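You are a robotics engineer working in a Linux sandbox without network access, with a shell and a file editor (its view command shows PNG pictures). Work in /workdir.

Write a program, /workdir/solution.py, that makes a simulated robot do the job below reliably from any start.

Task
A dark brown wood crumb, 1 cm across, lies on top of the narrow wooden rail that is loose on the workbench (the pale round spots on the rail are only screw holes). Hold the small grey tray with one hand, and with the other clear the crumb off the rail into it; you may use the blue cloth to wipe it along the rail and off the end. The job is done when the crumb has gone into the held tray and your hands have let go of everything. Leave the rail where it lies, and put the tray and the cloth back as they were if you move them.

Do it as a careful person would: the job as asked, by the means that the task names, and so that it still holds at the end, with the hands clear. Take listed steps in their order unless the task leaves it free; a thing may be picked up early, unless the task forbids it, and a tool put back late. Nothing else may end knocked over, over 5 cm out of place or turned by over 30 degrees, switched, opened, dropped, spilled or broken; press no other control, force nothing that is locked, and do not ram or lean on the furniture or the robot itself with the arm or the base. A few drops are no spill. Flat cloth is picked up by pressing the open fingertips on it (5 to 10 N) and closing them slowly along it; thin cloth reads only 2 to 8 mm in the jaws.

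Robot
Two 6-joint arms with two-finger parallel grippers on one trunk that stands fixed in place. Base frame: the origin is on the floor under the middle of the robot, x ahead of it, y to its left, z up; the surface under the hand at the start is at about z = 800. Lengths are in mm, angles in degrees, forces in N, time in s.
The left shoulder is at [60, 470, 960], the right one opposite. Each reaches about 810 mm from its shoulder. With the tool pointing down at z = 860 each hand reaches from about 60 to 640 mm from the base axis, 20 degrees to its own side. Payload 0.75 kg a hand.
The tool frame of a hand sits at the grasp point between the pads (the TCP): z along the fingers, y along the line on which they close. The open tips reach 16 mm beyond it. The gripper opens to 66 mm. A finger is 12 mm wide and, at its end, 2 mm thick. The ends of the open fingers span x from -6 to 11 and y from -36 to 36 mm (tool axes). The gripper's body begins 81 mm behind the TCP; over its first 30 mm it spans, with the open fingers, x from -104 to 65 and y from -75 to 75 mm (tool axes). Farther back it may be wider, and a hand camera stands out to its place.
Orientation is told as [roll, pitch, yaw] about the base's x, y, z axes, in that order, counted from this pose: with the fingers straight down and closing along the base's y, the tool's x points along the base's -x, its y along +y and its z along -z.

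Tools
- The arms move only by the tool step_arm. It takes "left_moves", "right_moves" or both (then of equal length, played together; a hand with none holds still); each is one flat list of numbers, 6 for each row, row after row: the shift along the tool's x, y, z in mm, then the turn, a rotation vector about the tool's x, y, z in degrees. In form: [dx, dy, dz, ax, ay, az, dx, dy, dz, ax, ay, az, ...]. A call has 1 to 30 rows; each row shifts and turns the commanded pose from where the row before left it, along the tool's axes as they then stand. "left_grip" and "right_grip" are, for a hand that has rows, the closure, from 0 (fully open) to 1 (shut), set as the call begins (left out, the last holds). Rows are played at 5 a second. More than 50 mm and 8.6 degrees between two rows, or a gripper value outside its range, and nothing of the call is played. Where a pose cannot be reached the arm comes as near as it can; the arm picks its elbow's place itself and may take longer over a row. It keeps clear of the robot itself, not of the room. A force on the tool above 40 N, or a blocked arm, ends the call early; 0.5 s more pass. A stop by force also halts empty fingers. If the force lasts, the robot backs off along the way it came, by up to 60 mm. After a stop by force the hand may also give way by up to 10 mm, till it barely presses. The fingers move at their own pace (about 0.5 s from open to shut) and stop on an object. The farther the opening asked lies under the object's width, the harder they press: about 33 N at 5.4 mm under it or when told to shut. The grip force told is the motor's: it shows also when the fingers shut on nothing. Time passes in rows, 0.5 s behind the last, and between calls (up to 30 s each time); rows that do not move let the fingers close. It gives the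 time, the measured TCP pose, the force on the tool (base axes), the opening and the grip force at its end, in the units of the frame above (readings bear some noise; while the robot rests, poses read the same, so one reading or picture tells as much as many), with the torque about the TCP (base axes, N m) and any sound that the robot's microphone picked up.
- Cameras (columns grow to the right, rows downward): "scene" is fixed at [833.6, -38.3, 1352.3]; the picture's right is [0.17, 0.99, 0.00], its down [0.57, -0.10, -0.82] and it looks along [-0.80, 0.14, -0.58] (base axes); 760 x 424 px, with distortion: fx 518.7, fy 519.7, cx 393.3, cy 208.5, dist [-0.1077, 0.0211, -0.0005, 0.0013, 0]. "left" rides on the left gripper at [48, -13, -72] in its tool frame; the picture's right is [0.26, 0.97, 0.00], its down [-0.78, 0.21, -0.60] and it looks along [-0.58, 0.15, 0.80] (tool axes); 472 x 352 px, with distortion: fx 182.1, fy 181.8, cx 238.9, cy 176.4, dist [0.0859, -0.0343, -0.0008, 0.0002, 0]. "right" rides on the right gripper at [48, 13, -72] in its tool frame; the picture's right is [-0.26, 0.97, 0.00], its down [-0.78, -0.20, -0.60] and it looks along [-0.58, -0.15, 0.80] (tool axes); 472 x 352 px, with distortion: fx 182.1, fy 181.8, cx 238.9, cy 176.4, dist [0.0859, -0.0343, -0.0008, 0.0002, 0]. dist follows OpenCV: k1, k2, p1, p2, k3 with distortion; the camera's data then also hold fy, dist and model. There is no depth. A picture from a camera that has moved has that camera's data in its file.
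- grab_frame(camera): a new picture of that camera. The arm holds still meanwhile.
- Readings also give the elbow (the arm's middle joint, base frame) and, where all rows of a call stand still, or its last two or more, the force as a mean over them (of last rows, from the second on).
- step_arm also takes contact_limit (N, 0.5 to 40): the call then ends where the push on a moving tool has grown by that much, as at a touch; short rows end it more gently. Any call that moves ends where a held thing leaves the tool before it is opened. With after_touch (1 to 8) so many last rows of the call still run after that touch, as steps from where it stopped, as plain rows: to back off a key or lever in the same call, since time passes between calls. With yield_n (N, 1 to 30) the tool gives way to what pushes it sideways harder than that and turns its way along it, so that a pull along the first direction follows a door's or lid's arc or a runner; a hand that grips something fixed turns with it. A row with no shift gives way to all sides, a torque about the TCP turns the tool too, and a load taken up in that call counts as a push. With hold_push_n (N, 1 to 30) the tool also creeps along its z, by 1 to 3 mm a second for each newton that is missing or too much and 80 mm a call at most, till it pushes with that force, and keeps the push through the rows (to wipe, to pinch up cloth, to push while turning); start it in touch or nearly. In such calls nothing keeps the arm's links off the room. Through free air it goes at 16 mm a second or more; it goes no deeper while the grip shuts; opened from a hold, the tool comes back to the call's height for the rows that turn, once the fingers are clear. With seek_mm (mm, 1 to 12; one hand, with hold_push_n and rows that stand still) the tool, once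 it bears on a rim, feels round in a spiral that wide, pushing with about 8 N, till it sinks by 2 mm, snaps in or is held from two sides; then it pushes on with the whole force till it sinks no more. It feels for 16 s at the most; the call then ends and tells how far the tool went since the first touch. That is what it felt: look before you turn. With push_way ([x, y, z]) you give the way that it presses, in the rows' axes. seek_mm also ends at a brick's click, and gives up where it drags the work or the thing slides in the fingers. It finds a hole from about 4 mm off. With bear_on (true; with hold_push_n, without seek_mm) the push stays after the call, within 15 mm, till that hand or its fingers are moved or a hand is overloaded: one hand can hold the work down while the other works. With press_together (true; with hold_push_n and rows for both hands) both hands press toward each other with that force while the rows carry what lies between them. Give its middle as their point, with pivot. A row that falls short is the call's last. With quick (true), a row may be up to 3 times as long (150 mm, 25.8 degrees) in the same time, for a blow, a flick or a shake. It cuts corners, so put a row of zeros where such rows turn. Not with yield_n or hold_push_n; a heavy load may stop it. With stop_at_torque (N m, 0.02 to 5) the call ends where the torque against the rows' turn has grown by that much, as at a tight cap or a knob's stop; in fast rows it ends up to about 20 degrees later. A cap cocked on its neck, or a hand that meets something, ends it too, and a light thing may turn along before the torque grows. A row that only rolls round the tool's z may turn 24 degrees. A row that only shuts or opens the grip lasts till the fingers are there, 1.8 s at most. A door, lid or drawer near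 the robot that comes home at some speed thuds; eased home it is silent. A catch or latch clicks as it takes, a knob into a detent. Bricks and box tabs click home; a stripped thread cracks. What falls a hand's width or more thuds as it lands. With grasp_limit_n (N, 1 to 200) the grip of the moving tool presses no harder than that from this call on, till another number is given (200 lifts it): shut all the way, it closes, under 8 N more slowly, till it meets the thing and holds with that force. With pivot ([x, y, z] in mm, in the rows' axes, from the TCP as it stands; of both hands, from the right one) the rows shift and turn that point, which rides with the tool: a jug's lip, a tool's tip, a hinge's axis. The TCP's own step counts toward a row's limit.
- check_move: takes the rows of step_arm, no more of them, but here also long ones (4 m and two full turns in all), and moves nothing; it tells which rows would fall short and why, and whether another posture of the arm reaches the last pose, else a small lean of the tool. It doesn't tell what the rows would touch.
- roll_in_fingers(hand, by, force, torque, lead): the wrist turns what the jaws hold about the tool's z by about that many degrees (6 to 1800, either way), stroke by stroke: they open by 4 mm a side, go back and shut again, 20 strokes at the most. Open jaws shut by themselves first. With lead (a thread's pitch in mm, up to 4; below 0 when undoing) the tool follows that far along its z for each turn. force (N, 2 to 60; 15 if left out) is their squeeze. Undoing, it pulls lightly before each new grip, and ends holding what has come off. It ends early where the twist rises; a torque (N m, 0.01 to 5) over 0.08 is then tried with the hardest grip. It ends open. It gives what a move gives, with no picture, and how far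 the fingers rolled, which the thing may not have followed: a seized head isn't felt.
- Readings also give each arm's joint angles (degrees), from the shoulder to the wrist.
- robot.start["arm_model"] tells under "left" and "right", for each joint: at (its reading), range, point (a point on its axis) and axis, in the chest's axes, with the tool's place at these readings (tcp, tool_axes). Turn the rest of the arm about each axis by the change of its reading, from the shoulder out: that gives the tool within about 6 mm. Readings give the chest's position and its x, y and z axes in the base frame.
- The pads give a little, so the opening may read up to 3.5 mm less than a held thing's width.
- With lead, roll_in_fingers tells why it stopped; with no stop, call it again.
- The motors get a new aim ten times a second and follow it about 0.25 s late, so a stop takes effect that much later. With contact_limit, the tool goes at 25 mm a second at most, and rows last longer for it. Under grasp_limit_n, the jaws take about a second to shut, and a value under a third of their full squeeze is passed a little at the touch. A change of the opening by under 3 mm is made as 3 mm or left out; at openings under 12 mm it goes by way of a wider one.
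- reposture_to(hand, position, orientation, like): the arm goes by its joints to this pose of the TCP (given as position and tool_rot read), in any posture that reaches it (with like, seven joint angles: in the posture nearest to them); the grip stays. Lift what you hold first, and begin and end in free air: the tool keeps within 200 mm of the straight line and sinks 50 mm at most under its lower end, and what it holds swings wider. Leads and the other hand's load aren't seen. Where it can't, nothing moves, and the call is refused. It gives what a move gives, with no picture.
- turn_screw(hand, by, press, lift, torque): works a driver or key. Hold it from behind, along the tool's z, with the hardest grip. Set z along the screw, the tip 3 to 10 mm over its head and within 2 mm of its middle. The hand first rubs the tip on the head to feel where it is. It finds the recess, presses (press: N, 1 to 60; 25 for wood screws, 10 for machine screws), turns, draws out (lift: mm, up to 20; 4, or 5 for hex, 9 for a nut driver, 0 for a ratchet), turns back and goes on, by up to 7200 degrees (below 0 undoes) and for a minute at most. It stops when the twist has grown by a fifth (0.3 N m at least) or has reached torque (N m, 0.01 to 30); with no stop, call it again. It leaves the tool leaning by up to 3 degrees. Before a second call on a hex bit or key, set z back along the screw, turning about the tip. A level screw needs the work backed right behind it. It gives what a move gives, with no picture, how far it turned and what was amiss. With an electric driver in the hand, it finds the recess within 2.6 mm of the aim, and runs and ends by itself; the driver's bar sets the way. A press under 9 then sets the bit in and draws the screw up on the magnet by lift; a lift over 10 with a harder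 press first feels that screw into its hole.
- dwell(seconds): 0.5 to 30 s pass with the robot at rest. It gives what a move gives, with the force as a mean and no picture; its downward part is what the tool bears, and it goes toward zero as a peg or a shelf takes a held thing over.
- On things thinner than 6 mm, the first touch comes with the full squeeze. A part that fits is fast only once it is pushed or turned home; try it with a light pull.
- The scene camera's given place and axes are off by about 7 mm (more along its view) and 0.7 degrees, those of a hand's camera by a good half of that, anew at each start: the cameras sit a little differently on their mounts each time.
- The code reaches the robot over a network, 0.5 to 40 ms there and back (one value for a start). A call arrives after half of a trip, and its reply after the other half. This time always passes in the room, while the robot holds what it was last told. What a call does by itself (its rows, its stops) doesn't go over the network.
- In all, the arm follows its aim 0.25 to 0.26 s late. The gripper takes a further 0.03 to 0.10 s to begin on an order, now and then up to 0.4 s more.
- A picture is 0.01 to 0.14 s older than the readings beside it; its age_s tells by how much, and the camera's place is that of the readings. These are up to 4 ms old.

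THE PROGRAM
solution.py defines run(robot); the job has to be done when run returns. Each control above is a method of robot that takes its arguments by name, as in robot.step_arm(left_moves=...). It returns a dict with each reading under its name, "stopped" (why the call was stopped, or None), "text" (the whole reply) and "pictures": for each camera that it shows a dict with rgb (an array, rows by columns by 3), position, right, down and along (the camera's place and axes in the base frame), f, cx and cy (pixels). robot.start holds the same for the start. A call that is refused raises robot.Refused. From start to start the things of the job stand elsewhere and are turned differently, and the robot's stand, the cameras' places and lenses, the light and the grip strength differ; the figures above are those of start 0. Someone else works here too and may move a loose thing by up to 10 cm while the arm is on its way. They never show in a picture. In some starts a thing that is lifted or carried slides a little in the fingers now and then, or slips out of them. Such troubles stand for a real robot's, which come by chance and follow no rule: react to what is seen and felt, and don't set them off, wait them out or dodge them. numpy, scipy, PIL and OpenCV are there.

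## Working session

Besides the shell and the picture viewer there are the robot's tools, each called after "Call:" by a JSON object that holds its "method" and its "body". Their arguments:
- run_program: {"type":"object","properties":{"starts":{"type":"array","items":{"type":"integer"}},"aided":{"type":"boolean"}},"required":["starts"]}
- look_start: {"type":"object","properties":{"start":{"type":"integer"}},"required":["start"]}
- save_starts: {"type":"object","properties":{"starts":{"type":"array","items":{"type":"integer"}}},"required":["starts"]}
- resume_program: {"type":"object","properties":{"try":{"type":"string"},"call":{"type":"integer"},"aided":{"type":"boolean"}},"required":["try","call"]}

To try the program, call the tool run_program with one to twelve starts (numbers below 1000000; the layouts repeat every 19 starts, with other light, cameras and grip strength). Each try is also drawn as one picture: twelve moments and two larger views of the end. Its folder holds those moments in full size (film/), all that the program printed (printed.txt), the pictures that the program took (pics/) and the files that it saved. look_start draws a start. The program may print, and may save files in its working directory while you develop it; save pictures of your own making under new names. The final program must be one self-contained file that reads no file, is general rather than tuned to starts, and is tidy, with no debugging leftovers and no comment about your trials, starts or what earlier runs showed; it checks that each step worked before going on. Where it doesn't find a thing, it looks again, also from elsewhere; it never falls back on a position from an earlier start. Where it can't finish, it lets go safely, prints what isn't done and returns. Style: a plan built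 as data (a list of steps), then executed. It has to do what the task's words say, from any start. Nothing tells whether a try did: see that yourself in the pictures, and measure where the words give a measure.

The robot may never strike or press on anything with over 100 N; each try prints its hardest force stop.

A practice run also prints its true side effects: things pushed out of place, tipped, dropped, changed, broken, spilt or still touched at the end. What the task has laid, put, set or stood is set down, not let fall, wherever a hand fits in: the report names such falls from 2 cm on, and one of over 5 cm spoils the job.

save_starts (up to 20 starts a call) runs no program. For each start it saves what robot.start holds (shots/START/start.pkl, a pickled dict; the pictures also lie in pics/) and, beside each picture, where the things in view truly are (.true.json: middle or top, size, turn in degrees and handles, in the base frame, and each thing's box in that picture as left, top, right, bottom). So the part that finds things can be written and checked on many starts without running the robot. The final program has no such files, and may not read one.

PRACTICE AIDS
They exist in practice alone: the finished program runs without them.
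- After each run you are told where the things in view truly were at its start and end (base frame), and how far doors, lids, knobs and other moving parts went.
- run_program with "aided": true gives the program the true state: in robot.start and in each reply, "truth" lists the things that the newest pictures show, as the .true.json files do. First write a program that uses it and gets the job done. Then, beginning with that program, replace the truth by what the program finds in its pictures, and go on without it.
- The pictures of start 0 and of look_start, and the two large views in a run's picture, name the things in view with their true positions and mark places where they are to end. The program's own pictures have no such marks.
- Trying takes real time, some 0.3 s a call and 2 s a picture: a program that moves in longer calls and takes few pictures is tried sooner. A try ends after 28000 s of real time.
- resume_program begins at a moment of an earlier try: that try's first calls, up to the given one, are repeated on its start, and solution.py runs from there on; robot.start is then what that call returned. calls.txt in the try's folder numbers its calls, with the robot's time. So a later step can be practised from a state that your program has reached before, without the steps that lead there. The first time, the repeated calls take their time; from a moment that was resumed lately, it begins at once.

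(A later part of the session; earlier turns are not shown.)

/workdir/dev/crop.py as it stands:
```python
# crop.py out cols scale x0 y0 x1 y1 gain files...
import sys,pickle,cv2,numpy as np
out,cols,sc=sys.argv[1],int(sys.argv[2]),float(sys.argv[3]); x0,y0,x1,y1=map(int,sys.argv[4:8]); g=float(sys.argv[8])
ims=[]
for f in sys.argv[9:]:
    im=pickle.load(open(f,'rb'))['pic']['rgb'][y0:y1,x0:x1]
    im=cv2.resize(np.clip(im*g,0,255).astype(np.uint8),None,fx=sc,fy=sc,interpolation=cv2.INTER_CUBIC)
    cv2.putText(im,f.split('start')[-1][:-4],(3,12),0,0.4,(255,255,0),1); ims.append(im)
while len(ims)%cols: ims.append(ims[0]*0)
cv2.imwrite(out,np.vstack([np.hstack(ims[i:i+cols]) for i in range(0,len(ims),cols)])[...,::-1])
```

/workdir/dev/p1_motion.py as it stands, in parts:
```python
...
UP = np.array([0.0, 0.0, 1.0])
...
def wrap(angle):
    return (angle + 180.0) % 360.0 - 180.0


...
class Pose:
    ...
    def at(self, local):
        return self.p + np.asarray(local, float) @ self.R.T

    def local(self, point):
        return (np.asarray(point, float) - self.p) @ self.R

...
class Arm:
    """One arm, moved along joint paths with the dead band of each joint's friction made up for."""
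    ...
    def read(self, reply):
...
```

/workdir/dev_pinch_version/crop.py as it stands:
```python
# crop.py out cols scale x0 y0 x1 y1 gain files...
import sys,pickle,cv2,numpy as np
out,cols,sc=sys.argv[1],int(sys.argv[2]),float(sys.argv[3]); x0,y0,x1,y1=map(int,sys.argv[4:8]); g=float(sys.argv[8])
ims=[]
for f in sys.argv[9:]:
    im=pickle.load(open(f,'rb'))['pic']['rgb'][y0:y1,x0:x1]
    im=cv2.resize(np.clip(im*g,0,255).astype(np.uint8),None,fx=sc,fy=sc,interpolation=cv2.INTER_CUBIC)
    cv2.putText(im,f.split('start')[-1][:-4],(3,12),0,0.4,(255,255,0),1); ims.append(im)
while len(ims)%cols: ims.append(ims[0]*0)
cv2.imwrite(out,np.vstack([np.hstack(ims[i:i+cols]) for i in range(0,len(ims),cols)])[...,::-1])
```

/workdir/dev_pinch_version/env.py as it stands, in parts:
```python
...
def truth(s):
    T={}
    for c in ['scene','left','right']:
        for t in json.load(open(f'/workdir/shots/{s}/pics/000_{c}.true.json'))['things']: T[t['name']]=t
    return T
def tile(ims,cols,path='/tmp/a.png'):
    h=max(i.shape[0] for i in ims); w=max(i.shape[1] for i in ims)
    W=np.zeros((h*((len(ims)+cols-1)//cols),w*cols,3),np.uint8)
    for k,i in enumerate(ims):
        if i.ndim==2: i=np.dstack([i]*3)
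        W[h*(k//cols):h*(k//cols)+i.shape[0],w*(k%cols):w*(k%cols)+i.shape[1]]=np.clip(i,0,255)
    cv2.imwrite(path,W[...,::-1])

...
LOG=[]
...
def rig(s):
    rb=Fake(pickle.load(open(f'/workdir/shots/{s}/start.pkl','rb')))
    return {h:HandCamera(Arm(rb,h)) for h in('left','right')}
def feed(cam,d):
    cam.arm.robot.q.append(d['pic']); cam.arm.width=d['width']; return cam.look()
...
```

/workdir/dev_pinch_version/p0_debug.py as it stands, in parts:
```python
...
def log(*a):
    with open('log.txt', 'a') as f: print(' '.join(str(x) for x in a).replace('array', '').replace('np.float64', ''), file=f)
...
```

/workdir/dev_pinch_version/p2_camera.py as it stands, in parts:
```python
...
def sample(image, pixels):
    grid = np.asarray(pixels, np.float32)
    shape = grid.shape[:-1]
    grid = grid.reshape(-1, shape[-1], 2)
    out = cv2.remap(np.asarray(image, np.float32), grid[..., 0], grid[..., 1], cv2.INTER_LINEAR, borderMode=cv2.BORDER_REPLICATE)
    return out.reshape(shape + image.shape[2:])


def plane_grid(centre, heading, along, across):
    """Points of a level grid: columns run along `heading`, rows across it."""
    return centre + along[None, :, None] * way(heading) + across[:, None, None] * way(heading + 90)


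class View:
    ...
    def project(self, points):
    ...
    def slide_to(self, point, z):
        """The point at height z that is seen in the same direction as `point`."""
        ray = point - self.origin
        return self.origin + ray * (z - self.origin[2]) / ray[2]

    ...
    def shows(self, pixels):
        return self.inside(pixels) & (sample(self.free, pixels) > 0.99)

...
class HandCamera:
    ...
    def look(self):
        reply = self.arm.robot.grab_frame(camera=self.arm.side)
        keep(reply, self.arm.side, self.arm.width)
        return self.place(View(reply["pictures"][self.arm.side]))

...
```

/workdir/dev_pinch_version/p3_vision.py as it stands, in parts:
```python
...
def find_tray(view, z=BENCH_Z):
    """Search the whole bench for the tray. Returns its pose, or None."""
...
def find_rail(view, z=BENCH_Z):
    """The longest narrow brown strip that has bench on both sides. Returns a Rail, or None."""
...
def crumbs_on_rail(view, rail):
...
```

```bash
cd /workdir; cat > dev/sw.py <<'EOF'
import re,glob,sys,pickle
for f in sorted(glob.glob(f'/workdir/runs/{sys.argv[1]}_*/log.txt')):
    print('==',f.split('/')[-2]); seq=[]
    for l in open(f):
        l=l.strip()
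        if l.startswith('glide'):
            m=re.findall(r'\[([^\]]*)\]',l); g=[float(x) for x in m[0].split()]; e=[float(x) for x in m[1].split()]
            seq.append((g,e)); continue
        if seq:
            if len(seq)>2: print('   z',' '.join('%.0f:%.1f'%(g[2]-800,e[2]) for g,e in seq))
            else: print('   glide',[e for g,e in seq])
            seq=[]
        if l.startswith('LOOK'):
            n=int(l.split()[1]); d=pickle.load(open(f.replace('log.txt','v%03d_%s.pkl'%(n,l.split()[2])),'rb'))
            T={t['name']:t for t in d['truth'] or []}
            print(n,*['%s %s %d/%d'%(k[-4:],[int(v) for v in T[k]['centre']],T[k]['yaw'],T[k]['tilt']) for k in ('bung chip','aft toe rail') if k in T])
        elif re.match('TOUCH|spots|SETB|STOP',l): print('  ',re.sub(r'[()]','',re.sub(' +',' ',l))[:130])
EOF
python3 dev/sw.py 012
```

```text
== 012_start11
1 chip [420, -30, 840] 90/0 rail [420, -300, 819] 90/0
2 chip [420, -30, 840] 90/0 rail [420, -300, 819] 90/0
   spots [0.27, [423.2, -32.9, 840.5], 0.13, [ 441.5, -144.2, 840.5], 0.08, [416.2, 11.1, 840.5]] []
3 chip [420, -30, 840] 90/0 rail [420, -300, 819] 90/0
   spots [0.46, [417.6, -32.3, 840.5], 0.1, [ 436.3, -123.8, 840.5], 0.07, [410. , 11. , 840.5]] []
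4 chip [420, -30, 840] 90/0 rail [420, -300, 819] 90/0
   spots [0.48, [414.4, -32. , 840.5], 0.14, [423.3, -74.5, 840.5], 0.06, [416.9, 9.7, 840.5]] []
   z 55:-1.9 53:-2.7 51:-1.9 49:-2.9 47:-2.7 45:-2.3 43:-1.2 41:0.9 39:3.0 37:4.8
   TOUCH True [414.9 -41.7 835.2] crumb-blade [ 0.9 10.9 1.5] back 48.98802202966728, 10.271506406188514
5 chip [420, -30, 840] 90/0 rail [420, -300, 819] 90/0
   glide [[-0.3, -0.2, 4.7]]
6 chip [420, -30, 840] 90/0 rail [420, -300, 819] 90/0
   glide [[2.7, -2.2, 5.0]]
7 chip [420, -8, 840] 90/0 rail [420, -296, 819] 90/0
8 chip [420, -8, 840] 90/0 rail [420, -296, 819] 90/0
   spots [0.7, [413.3, -9.3, 840.5], 0.18, [416.1, -50.5, 840.5], 0.15, [413. , -33.8, 840.5]] []
   z 55:-1.6 53:-2.2 51:-2.3 49:-1.8 47:-1.1 45:-1.6 43:0.5 41:2.4 39:4.4
   TOUCH True [410.8 -19.3 836.9] crumb-blade [ 3.5 10.7 1.5] back 32.307379889522274, 2.5460305396096614
9 chip [420, -8, 840] 90/0 rail [420, -296, 819] 90/0
   glide [[-0.5, 0.2, 4.4]]
10 chip [420, -8, 840] 90/0 rail [420, -296, 819] 90/0
   glide [[1.6, -2.9, 4.6]]
11 chip [383, 104, 804] 167/124 rail [420, -286, 819] 89/0
12 chip [365, 119, 802] -173/180 rail [420, -286, 819] 89/0
   spots [0.18, [421.4, -19.8, 840.5], 0.18, [419.7, -0.9, 840.5], 0.1, [415.8, -48.3, 840.5]] []
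   z 55:-0.7 53:-1.6 51:-1.7 49:-1.6 47:-1.8 45:-1.1 43:-1.0 41:0.8 39:2.6 37:4.5
   TOUCH True [423. -30.2 834.9] crumb-blade [0.3 9.4 1.5] back 37.73526394373512, -0.5214810153335964
13 chip [365, 119, 802] -173/180 rail [420, -286, 819] 89/0
   glide [[1.5, -0.0, 4.9]]
14 chip [365, 119, 802] -173/180 rail [420, -286, 819] 89/0
   glide [[5.4, -3.1, 5.2]]
15 chip [365, 119, 802] -173/180 rail [421, -277, 819] 89/0
16 chip [365, 119, 802] -173/180 rail [421, -277, 819] 89/0
   spots [0.1, [419.1, -25.4, 840.5], 0.1, [419.9, -16.3, 840.5], 0.09, [415.1, -38.3, 840.5]] [0.52, [376.7, 69.7, 802.5], 0.49, [35
17 chip [365, 119, 802] -173/180 rail [421, -277, 819] 89/0
== 012_start3
1 chip [470, -30, 840] 90/0 rail [470, -300, 819] 90/0
2 chip [470, -30, 840] 90/0 rail [470, -300, 819] 90/0
   spots [0.22, [466.7, -21. , 840.5], 0.11, [ 454.7, -276.1, 840.5], 0.11, [461.2, 26.9, 840.5]] []
3 chip [470, -30, 840] 90/0 rail [470, -300, 819] 90/0
   spots [0.39, [469.1, -26.5, 840.5], 0.1, [473.7, -72.9, 840.5], 0.09, [466.2, 22.4, 840.5]] []
4 chip [470, -30, 840] 90/0 rail [470, -300, 819] 90/0
   spots [0.84, [472.5, -29.2, 840.5], 0.21, [466.2, -55.3, 840.5], 0.16, [469. , -84.2, 840.5]] []
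   z 55:0.2 53:-0.1 51:1.6 49:3.5 47:5.6
   TOUCH True [470.9 -38.4 846. ] crumb-blade [-2.1 7.8 1.5] back 54.748654797931245, -3.2106262171376905
5 chip [470, -30, 840] 90/0 rail [470, -300, 819] 90/0
   glide [[4.6, -1.2, 5.8]]
6 chip [470, -30, 840] 90/0 rail [470, -300, 819] 90/0
   glide [[2.3, -1.5, 5.9]]
7 chip [475, -1, 840] 94/0 rail [470, -298, 819] 90/0
8 chip [475, -1, 840] 94/0 rail [470, -298, 819] 90/0
   spots [0.67, [475.8, 1. , 840.5], 0.17, [472.8, -16.6, 840.5], 0.15, [474.5, -35.5, 840.5]] []
   z 55:0.7 53:-0.1 51:1.7 49:3.8 47:5.7
   TOUCH True [474.5 -8.3 846.1] crumb-blade [-2.1 7.3 1.5] back 23.735070269684776, -2.6765221730688493
9 chip [475, -1, 840] 94/0 rail [470, -298, 819] 90/0
   glide [[3.2, -2.7, 6.0]]
10 chip [475, -1, 840] 94/0 rail [470, -298, 819] 90/0
   glide [[-1.1, -0.6, -2.5]]
11 chip [489, 52, 802] -5/96 rail [470, -295, 819] 89/0
12 chip [489, 52, 802] -5/96 rail [469, -295, 819] 89/0
   spots [0.21, [477. , 21.9, 840.5], 0.17, [478. , 11. , 840.5], 0.12, [479.5, -9.8, 840.5]] []
   z 55:0.9 53:0.8 51:2.7 49:4.7 47:6.7
   TOUCH True [478.8 2. 847. ] crumb-blade [-4.5 9.1 1.5] back 16.289416831299054, -5.3744091948189725
13 chip [489, 52, 802] -5/96 rail [469, -296, 819] 89/0
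   glide [[2.0, 1.7, 7.4]]
14 chip [489, 52, 802] -5/96 rail [469, -295, 819] 89/0
   glide [[-0.3, 1.2, -1.5]]
15 chip [489, 52, 802] -5/96 rail [469, -294, 819] 89/0
16 chip [489, 52, 802] -5/96 rail [469, -294, 819] 89/0
   spots [0.22, [475.1, 22.8, 840.5], 0.14, [476.7, 5.5, 840.5], 0.11, [472.5, -32.1, 840.5]] []
   z 55:0.8 53:0.6 51:2.6 49:4.6 47:6.8
   TOUCH True [476.2 13.9 847.2] crumb-blade [-4.8 8.5 1.5] back 4.682689903393426, -1.740907677216253
17 chip [489, 52, 802] -5/96 rail [469, -294, 819] 89/0
   glide [[2.1, 2.1, 7.1]]
18 chip [489, 52, 802] -5/96 rail [469, -294, 819] 89/0
   glide [[-0.8, 0.4, -2.2]]
19 chip [489, 52, 802] -5/96 rail [469, -294, 819] 89/0
20 chip [489, 52, 802] -5/96 rail [469, -294, 819] 89/0
   spots [0.29, [469.5, 23.2, 840.5], 0.19, [473. , 7.5, 840.5], 0.19, [471.3, -29.3, 840.5]] []
   z 55:-1.6 53:0.5 51:2.4 49:4.6
   TOUCH True [470.5 11.8 847. ] crumb-blade [-4.5 11. 1.5] back 4.613588204175193, 3.890576500802053
21 chip [489, 52, 802] -5/96 rail [469, -294, 819] 89/0
   glide [[4.1, -2.3, 5.1]]
22 chip [489, 52, 802] -5/96 rail [469, -294, 819] 89/0
   glide [[-1.9, -0.2, -2.6]]
23 chip [489, 52, 802] -5/96 rail [469, -293, 819] 89/0
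24 chip [489, 52, 802] -5/96 rail [469, -293, 819] 89/0
   spots [0.29, [464.3, 18.4, 840.5], 0.22, [467.7, -11.2, 840.5]] []
   z 55:-1.0 53:0.5 51:2.5 49:4.5
   TOUCH True [464.3 6.2 846.9] crumb-blade [-3.7 12.1 1.5] back 9.721742085809641, 8.805279094236909
25 chip [489, 52, 802] -5/96 rail [469, -293, 819] 89/0
   glide [[5.4, -4.7, 4.4]]
26 chip [489, 52, 802] -5/96 rail [469, -293, 819] 89/0
   glide [[-0.5, -0.7, -1.8]]
27 chip [489, 52, 802] -5/96 rail [469, -291, 819] 89/0
28 chip [489, 52, 802] -5/96 rail [468, -291, 819] 89/0
== 012_start5
1 chip [420, -30, 840] 90/0 rail [420, -300, 819] 90/0
2 chip [420, -30, 840] 90/0 rail [420, -300, 819] 90/0
   spots [0.25, [419.2, -37.3, 840.5], 0.07, [424.1, -82.9, 840.5], 0.07, [410.5, -74. , 840.5]] []
3 chip [420, -30, 840] 90/0 rail [420, -300, 819] 90/0
   spots [0.46, [418.6, -39.6, 840.5], 0.12, [ 431.5, -155.8, 840.5], 0.11, [ 431. , -140.2, 840.5]] []
4 chip [420, -30, 840] 90/0 rail [420, -300, 819] 90/0
   spots [0.58, [420.7, -40.1, 840.5], 0.06, [423.2, 3.9, 840.5], 0.04, [424.6, -14.1, 840.5]] []
   z 55:-2.3 53:-3.2 51:-1.0 49:1.0 47:1.0 45:2.3 43:2.9 41:4.9 39:7.0
   TOUCH True [424.6 -49.4 839.3] crumb-blade [-4.1 9.2 1.5] back 51.583536598534366, 9.790151803666847
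5 chip [420, -30, 840] 90/0 rail [420, -300, 819] 90/0
   glide [[7.1, -2.4, 6.7]]
6 chip [420, -30, 840] 90/0 rail [420, -300, 819] 90/0
   glide [[4.8, 0.1, 6.7]]
7 chip [420, -6, 840] 85/0 rail [420, -296, 819] 90/0
8 chip [420, -6, 840] 85/0 rail [420, -296, 819] 90/0
   spots [0.52, [419.2, -16.6, 840.5], 0.27, [395.6, -94.1, 840.5], 0.23, [395.9, -70.2, 840.5]] []
   z 55:-4.2 53:-4.9 51:-5.1 49:-4.9 47:-2.6 45:-2.1 43:-0.0 41:2.1 39:4.2
   TOUCH True [415.8 -25.2 836.7] crumb-blade [4.5 9.2 1.5] back 29.201779396184904, -1.9374830692061127
9 chip [420, -6, 840] 85/0 rail [420, -296, 819] 90/0
   glide [[-1.3, 0.6, 4.1]]
10 chip [420, -6, 840] 85/0 rail [420, -296, 819] 90/0
   glide [[2.9, -1.3, 3.9]]
11 chip [434, 34, 839] 96/36 rail [419, -289, 819] 89/0
12 chip [420, 68, 802] 138/180 rail [419, -289, 819] 89/0
   spots [0.26, [426.3, 1.6, 840.5], 0.17, [428.5, -12.9, 840.5], 0.11, [405.2, 2.9, 840.5]] []
   z 55:-0.5 53:-0.6 51:-1.7 49:-1.1 47:-1.7 45:0.1 43:2.1 41:4.0
   TOUCH True [428.3 -8.1 838.3] crumb-blade [-1.7 9.8 1.5] back 9.741807959150762, -7.528424406441407
13 chip [420, 68, 802] 138/180 rail [419, -289, 819] 89/0
   glide [[3.4, -2.8, 4.0]]
14 chip [420, 68, 802] 138/180 rail [419, -289, 819] 89/0
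   glide [[5.0, -3.5, 3.9]]
15 chip [420, 68, 802] 138/180 rail [419, -286, 819] 89/0
16 chip [420, 68, 802] 138/180 rail [419, -286, 819] 89/0
   spots [0.13, [427.7, -35. , 840.5], 0.13, [419.4, -59.3, 840.5], 0.13, [423.2, -11.6, 840.5]] [1.27, [418.4, 57.4, 802.5], 0.6, [6
17 chip [420, 68, 802] 138/180 rail [419, -286, 819] 89/0
== 012_start8
1 chip [420, -30, 840] 90/0 rail [420, -300, 819] 90/0
2 chip [420, -30, 840] 90/0 rail [420, -300, 819] 90/0
   spots [0.29, [425.5, -20.4, 840.5], 0.15, [ 420.7, -283.3, 840.5], 0.09, [ 439.4, -106.5, 840.5]] []
3 chip [420, -30, 840] 90/0 rail [420, -300, 819] 90/0
   spots [0.41, [421.1, 29.1, 840.5], 0.38, [422.7, -25.2, 840.5], 0.27, [436.9, 28.1, 840.5]] []
4 chip [420, -30, 840] 90/0 rail [420, -300, 819] 90/0
   spots [0.27, [427. , 22.5, 840.5]] []
   z 55:1.4 53:2.3 51:1.2 49:1.1 47:1.1 45:3.1 43:5.2 41:7.4
   TOUCH True [428.8 13.5 841.8] crumb-blade [-3.2 8.4 1.5] back 9.414312611228775, 3.2865247349285465
5 chip [420, -30, 840] 90/0 rail [420, -300, 819] 90/0
   glide [[5.4, -1.6, 7.3]]
6 chip [420, -30, 840] 90/0 rail [420, -300, 819] 90/0
   glide [[-0.9, -1.1, -0.8]]
7 chip [421, -27, 840] 90/0 rail [420, -298, 819] 90/0
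8 chip [421, -27, 840] 90/0 rail [420, -298, 819] 90/0
   spots [0.38, [421.8, -22.3, 840.5], 0.13, [423.8, 24.6, 840.5], 0.11, [425.6, 3. , 840.5]] []
   z 55:-2.1 53:-1.7 51:-1.2 49:0.6 47:1.2 45:3.2
   TOUCH True [423. -33. 841.6] crumb-blade [-2.1 11.8 1.5] back 54.25586728513963, 8.388563378141912
9 chip [421, -27, 840] 90/0 rail [420, -298, 819] 90/0
   glide [[3.1, -1.9, 3.1]]
10 chip [421, -27, 840] 90/0 rail [420, -298, 819] 90/0
   glide [[2.6, -1.5, 3.5]]
11 chip [420, -2, 840] 89/0 rail [420, -295, 819] 90/0
12 chip [420, -2, 840] 89/0 rail [420, -295, 819] 90/0
   spots [0.24, [421.7, 1.4, 840.5], 0.1, [429.6, 26.1, 840.5]] []
   z 55:-0.8 53:-0.6 51:-0.3 49:0.3 47:1.3 45:3.2 43:5.0
   TOUCH True [422.4 -8.7 841.5] crumb-blade [-1.8 9.4 1.5] back 32.16978282207823, 12.211873080251072
13 chip [420, -2, 840] 89/0 rail [420, -295, 819] 90/0
   glide [[2.4, -2.2, 5.1]]
14 chip [420, -2, 840] 89/0 rail [420, -295, 819] 90/0
   glide [[0.9, -1.7, 1.4]]
15 chip [402, 156, 808] -34/100 rail [420, -289, 819] 89/0
16 chip [421, 63, 806] 9/96 rail [420, -289, 819] 89/0
   spots [] [0.52, [415.5, 46.2, 802.5], 0.41, [397.2, 47.9, 802.5]]
17 chip [421, 63, 806] 9/96 rail [420, -289, 819] 89/0
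```

```bash
cd /workdir
python3 dev/crop.py /tmp/a.png 4 1.35 70 20 420 250 1.4 runs/012_start8/v00{3,4,8,9}_right.pkl runs/012_start11/v00{3,4,8,9}_right.pkl runs/012_start3/v00{4,5,8,9}_right.pkl runs/012_start5/v0{04,08,09,11}_right.pkl
```

```text
(no output)
```

View /tmp/a.png

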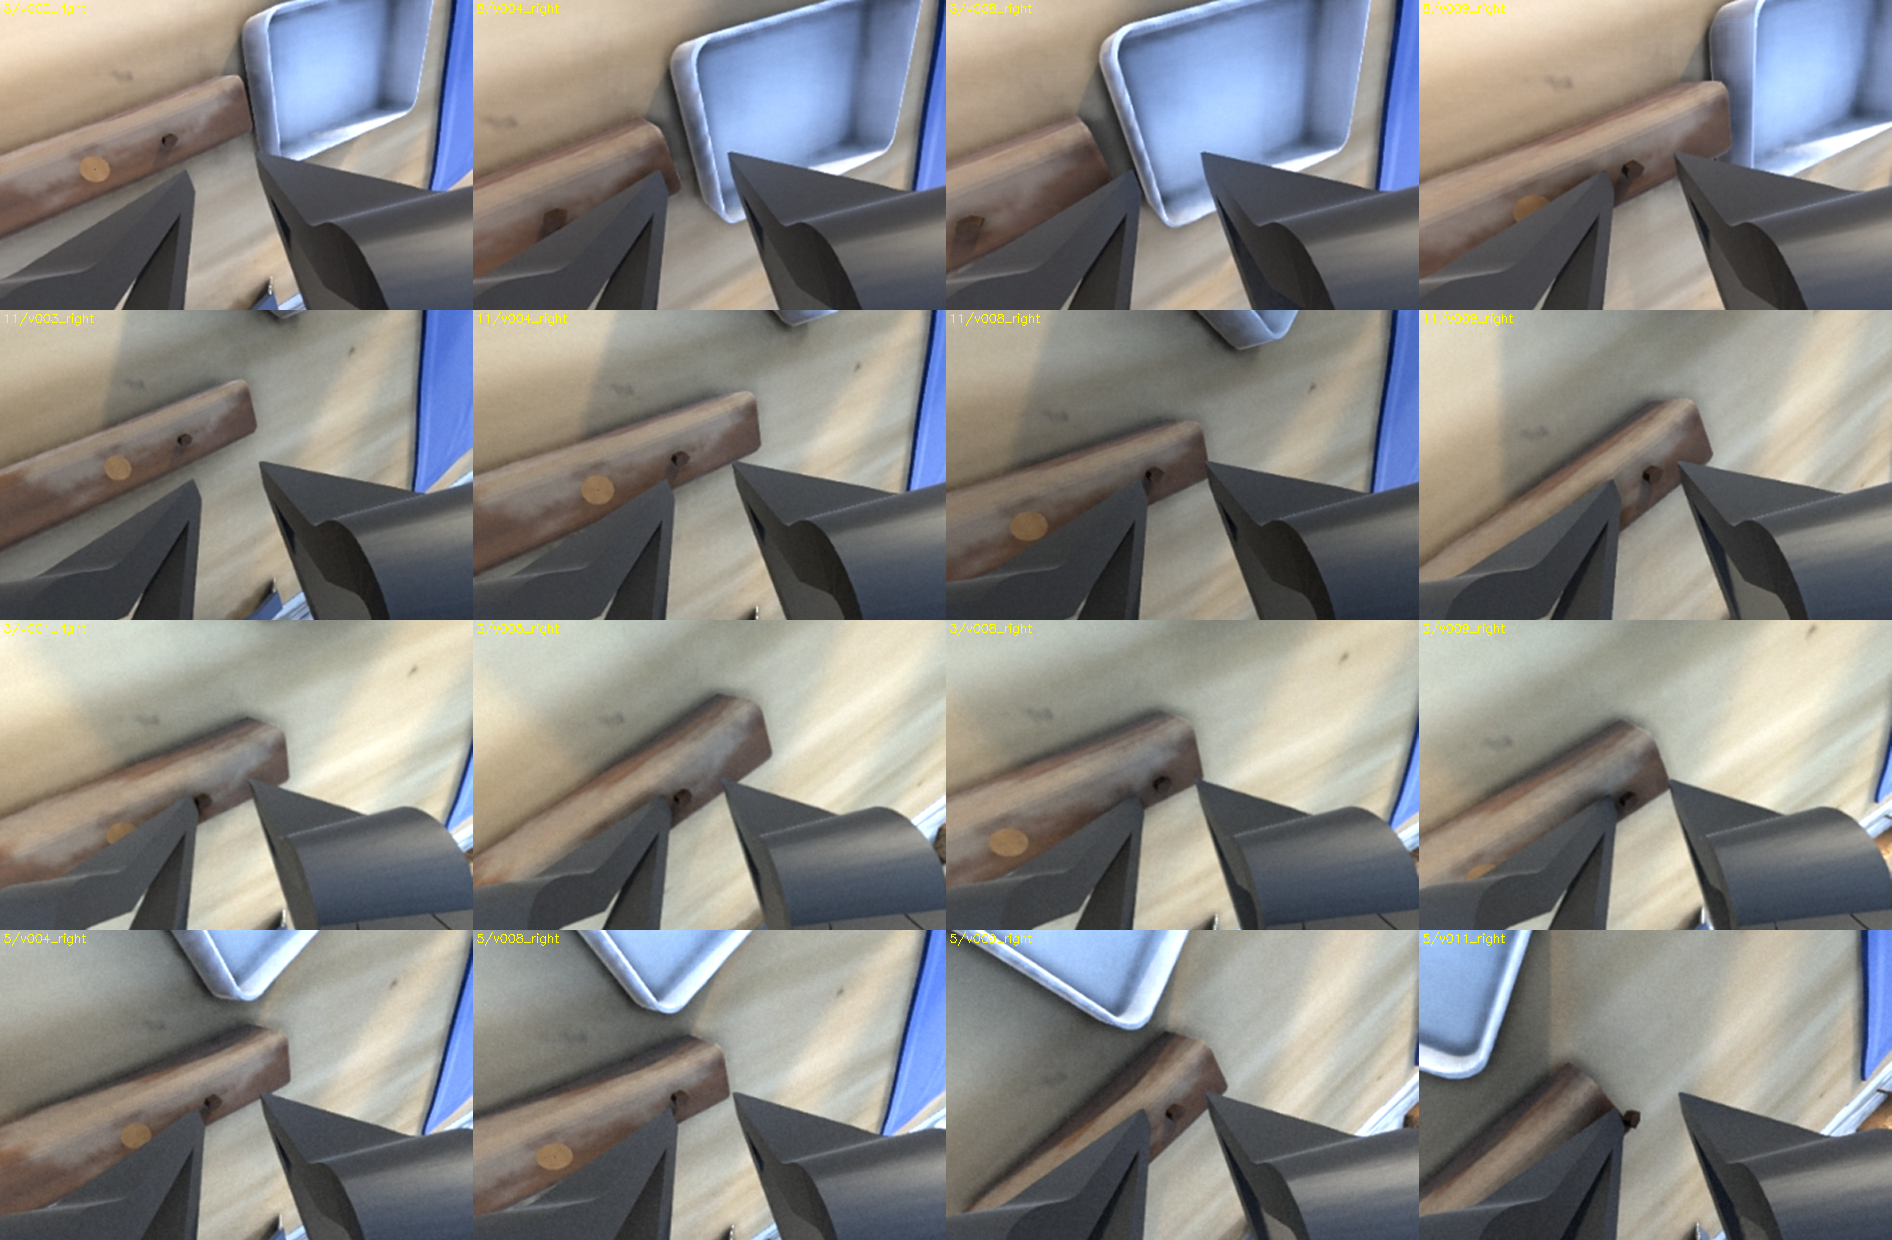

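```bash
cd /workdir
cat > /tmp/t1.py <<'EOF'
exec(open('/workdir/dev/env.py').read())
for run in sorted(glob.glob('/workdir/runs/01[012]_start*')):
    s=int(run.split('start')[1]); cam=rig(s)['right']
    d=pickle.load(open(run+'/v001_right.pkl','rb')); v=feed(cam,d); T=truth(s)
    LOG.clear(); t=find_tray(v); r=find_rail(v)
    end=np.array(T['aft toe rail']['centre'])+[0,320.5,19]; tc=np.array(T['screw tray']['centre'])
    if t is None: print(run[-12:],'None',LOG); continue
    c=v.slide_to(t.at(UP*32),832)
    rel=np.array(r.local(c)); true=np.array([end[1]-tc[1],end[0]-tc[0]])
    print(run[-12:],LOG[0][1:3],'abs',(c-tc)[:2].round(0),'z',t.p[2].round(0),'rel err',(rel-true).round(0),'head',round(wrap(2*(t.heading-r.heading-T['screw tray']['yaw']+90))/2,1))
for run in sorted(glob.glob('/workdir/runs/012_start*')):
    s=int(run.split('start')[1]); cam=rig(s)['right']
    for f in sorted(glob.glob(run+'/v*'))[:4]:
        d=pickle.load(open(f,'rb')); v=feed(cam,d); r=find_rail(v)
        sp=crumbs_on_rail(v,r)
        print(f[-26:-10],r.end_seen,round(r.heading,1),[(round(c,2),np.round(r.local(p),1).tolist()) for c,p in sp[:3]])
EOF
python3 /tmp/t1.py; grep -A400 STOP runs/011_start11/log.txt | grep 'move left' | head -3;  grep -B400 -m1 STOP runs/011_start11/log.txt | grep 'move left' | tail -2
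```

```text
s/010_start0 None []
/010_start10 None []
/011_start10 (np.float64(1.22), np.float64(0.72)) abs [ -0. -30.] z 795.0 rel err [6. 4.] head 0.3
/011_start11 (np.float64(1.34), np.float64(0.73)) abs [ 10. -34.] z 789.0 rel err [ 15. -12.] head 1.7
/011_start13 None [('find_tray', np.float64(0.65), 0.0, array([692., -36., 800.]), np.float64(90.0))]
s/011_start2 (np.float64(0.96), np.float64(1.0)) abs [10.  9.] z 805.0 rel err [-5. -2.] head -0.6
s/011_start5 (np.float64(1.13), np.float64(0.95)) abs [-13.   7.] z 809.0 rel err [-4.  5.] head -1.0
s/011_start8 None [('find_tray', np.float64(0.89), np.float64(0.39), array([442.7, 117.9, 803.6]), np.float64(92.2))]
/012_start11 (np.float64(1.35), np.float64(0.73)) abs [ 10. -33.] z 788.0 rel err [ 14. -12.] head 2.0
s/012_start3 None [('find_tray', np.float64(0.79), np.float64(0.26), array([379.1, 111.9, 799. ]), np.float64(92.3))]
s/012_start5 (np.float64(1.13), np.float64(0.95)) abs [-13.   7.] z 809.0 rel err [-4.  5.] head -0.9
s/012_start8 None [('find_tray', np.float64(0.89), np.float64(0.39), array([442.7, 117.9, 803.6]), np.float64(92.2))]
012_start11/v001 True 92.4 [(0.34, [48.4, 1.8]), (0.09, [159.5, -10.4]), (0.09, [6.5, 6.2])]
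012_start11/v002 True 92.8 [(0.27, [49.7, 1.0]), (0.13, [161.7, -11.8]), (0.08, [5.4, 5.9])]
012_start11/v003 True 96.4 [(0.46, [49.7, 4.7]), (0.1, [142.7, -3.8]), (0.07, [5.8, 7.4])]
012_start11/v004 True 96.9 [(0.48, [49.0, 10.3]), (0.14, [92.2, 6.5]), (0.06, [7.9, 2.8])]
/012_start3/v001 True 86.3 [(0.33, [58.7, -0.6]), (0.14, [7.8, 7.0]), (0.09, [311.5, -11.9])]
/012_start3/v002 True 88.4 [(0.22, [53.4, -1.3]), (0.11, [308.8, 3.8]), (0.11, [5.6, 5.5])]
/012_start3/v003 True 86.3 [(0.39, [54.2, 1.1]), (0.1, [100.3, -6.5]), (0.09, [5.7, 7.1])]
/012_start3/v004 True 75.8 [(0.84, [54.7, -3.2]), (0.21, [81.6, -3.5]), (0.16, [109.0, -13.3])]
/012_start5/v001 True 91.3 [(0.4, [54.2, 0.6]), (0.14, [7.2, 6.4]), (0.1, [224.0, -12.2])]
/012_start5/v002 True 90.9 [(0.25, [51.3, -1.4]), (0.07, [96.9, -5.5]), (0.07, [87.8, 7.9])]
/012_start5/v003 True 91.2 [(0.46, [50.8, 1.1]), (0.12, [167.3, -9.3]), (0.11, [151.6, -9.2])]
/012_start5/v004 True 93.4 [(0.58, [51.6, 9.8]), (0.06, [7.8, 4.6]), (0.04, [25.8, 4.3])]
/012_start8/v001 True 88.4 [(0.53, [56.0, 3.2]), (0.19, [10.3, -14.1]), (0.07, [104.3, -2.4])]
/012_start8/v002 True 90.2 [(0.29, [54.4, 0.5]), (0.15, [317.4, 6.2]), (0.09, [140.6, -13.0])]
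/012_start8/v003 True 90.0 [(0.41, [2.8, 9.2]), (0.38, [57.1, 7.5]), (0.27, [3.9, -6.7])]
move left [339.4 132.3 829.3] err [ 0.2 -0.6  3. ] q [ 38.  23. 106.  35.  50.  82.] off [ 0.1  0.3 -0.3 -0.4  0.2  0.6]
move left [337.9 166.3 829.3] err [ 0.2 -1.3  2.5] q [ 34.  20. 111.  36.  50.  78.] off [-0.   0.5 -0.3 -0.4  0.3  0.4]
move left [256.3 179.3 826.8] err [1.9 0.6 0.9] q [ 37.  16. 121.  41.  54.  56.] off [ 0.1  0.6 -0.3 -0.3  0.4  0.4]
move left [333.5 172.3 826. ] err [-2.9 -0.6 -2. ] q [ 34.  20. 114.  37.  49.  76.] off [ 0.  -0.1  0.1 -0.2 -0.1  0.3]
move left [339.6 131.1 824. ] err [ 0.1  1.8 -1.2] q [ 38.  24. 106.  36.  49.  81.] off [ 0.1 -0.1 -0.2 -0.3  0.1  0.5]Traceback (most recent call last):
  File "/tmp/t1.py", line 15, in <module>
    sp=crumbs_on_rail(v,r)
  File "<string>", line 192, in crumbs_on_rail
AttributeError: 'NoneType' object has no attribute 'end'
```

```bash
cd /workdir
cat > /tmp/t2.py <<'EOF'
exec(open('/workdir/dev/env.py').read())
ims=[]
for run,n in (('012_start8',3),('012_start8',8),('012_start11',3),('012_start5',3),('012_start3',3),('011_start8',11),('011_start8',14),('011_start11',23)):
    s=int(run.split('start')[1]); cam=rig(s)['right']
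    d=pickle.load(open(f'/workdir/runs/{run}/v{n:03d}_right.pkl','rb')); v=feed(cam,d)
    t=[t for t in d['truth'] if t['name']=='aft toe rail'][0]; e=np.array(t['centre'])+[0,320.5,19]
    g=plane_grid(e,90,np.arange(-130,50,0.4),np.arange(55,-45,-0.4)); px=v.project(g)
    im=sample(v.rgb,px)*1.4; m=np.dstack([sample(v.brown,px),sample(v.bench,px),sample(v.grey,px)])*200*v.shows(px)[...,None]
    ims+= [im,m]
tile(ims,4)
EOF
python3 /tmp/t2.py
```

```text
(no output)
```

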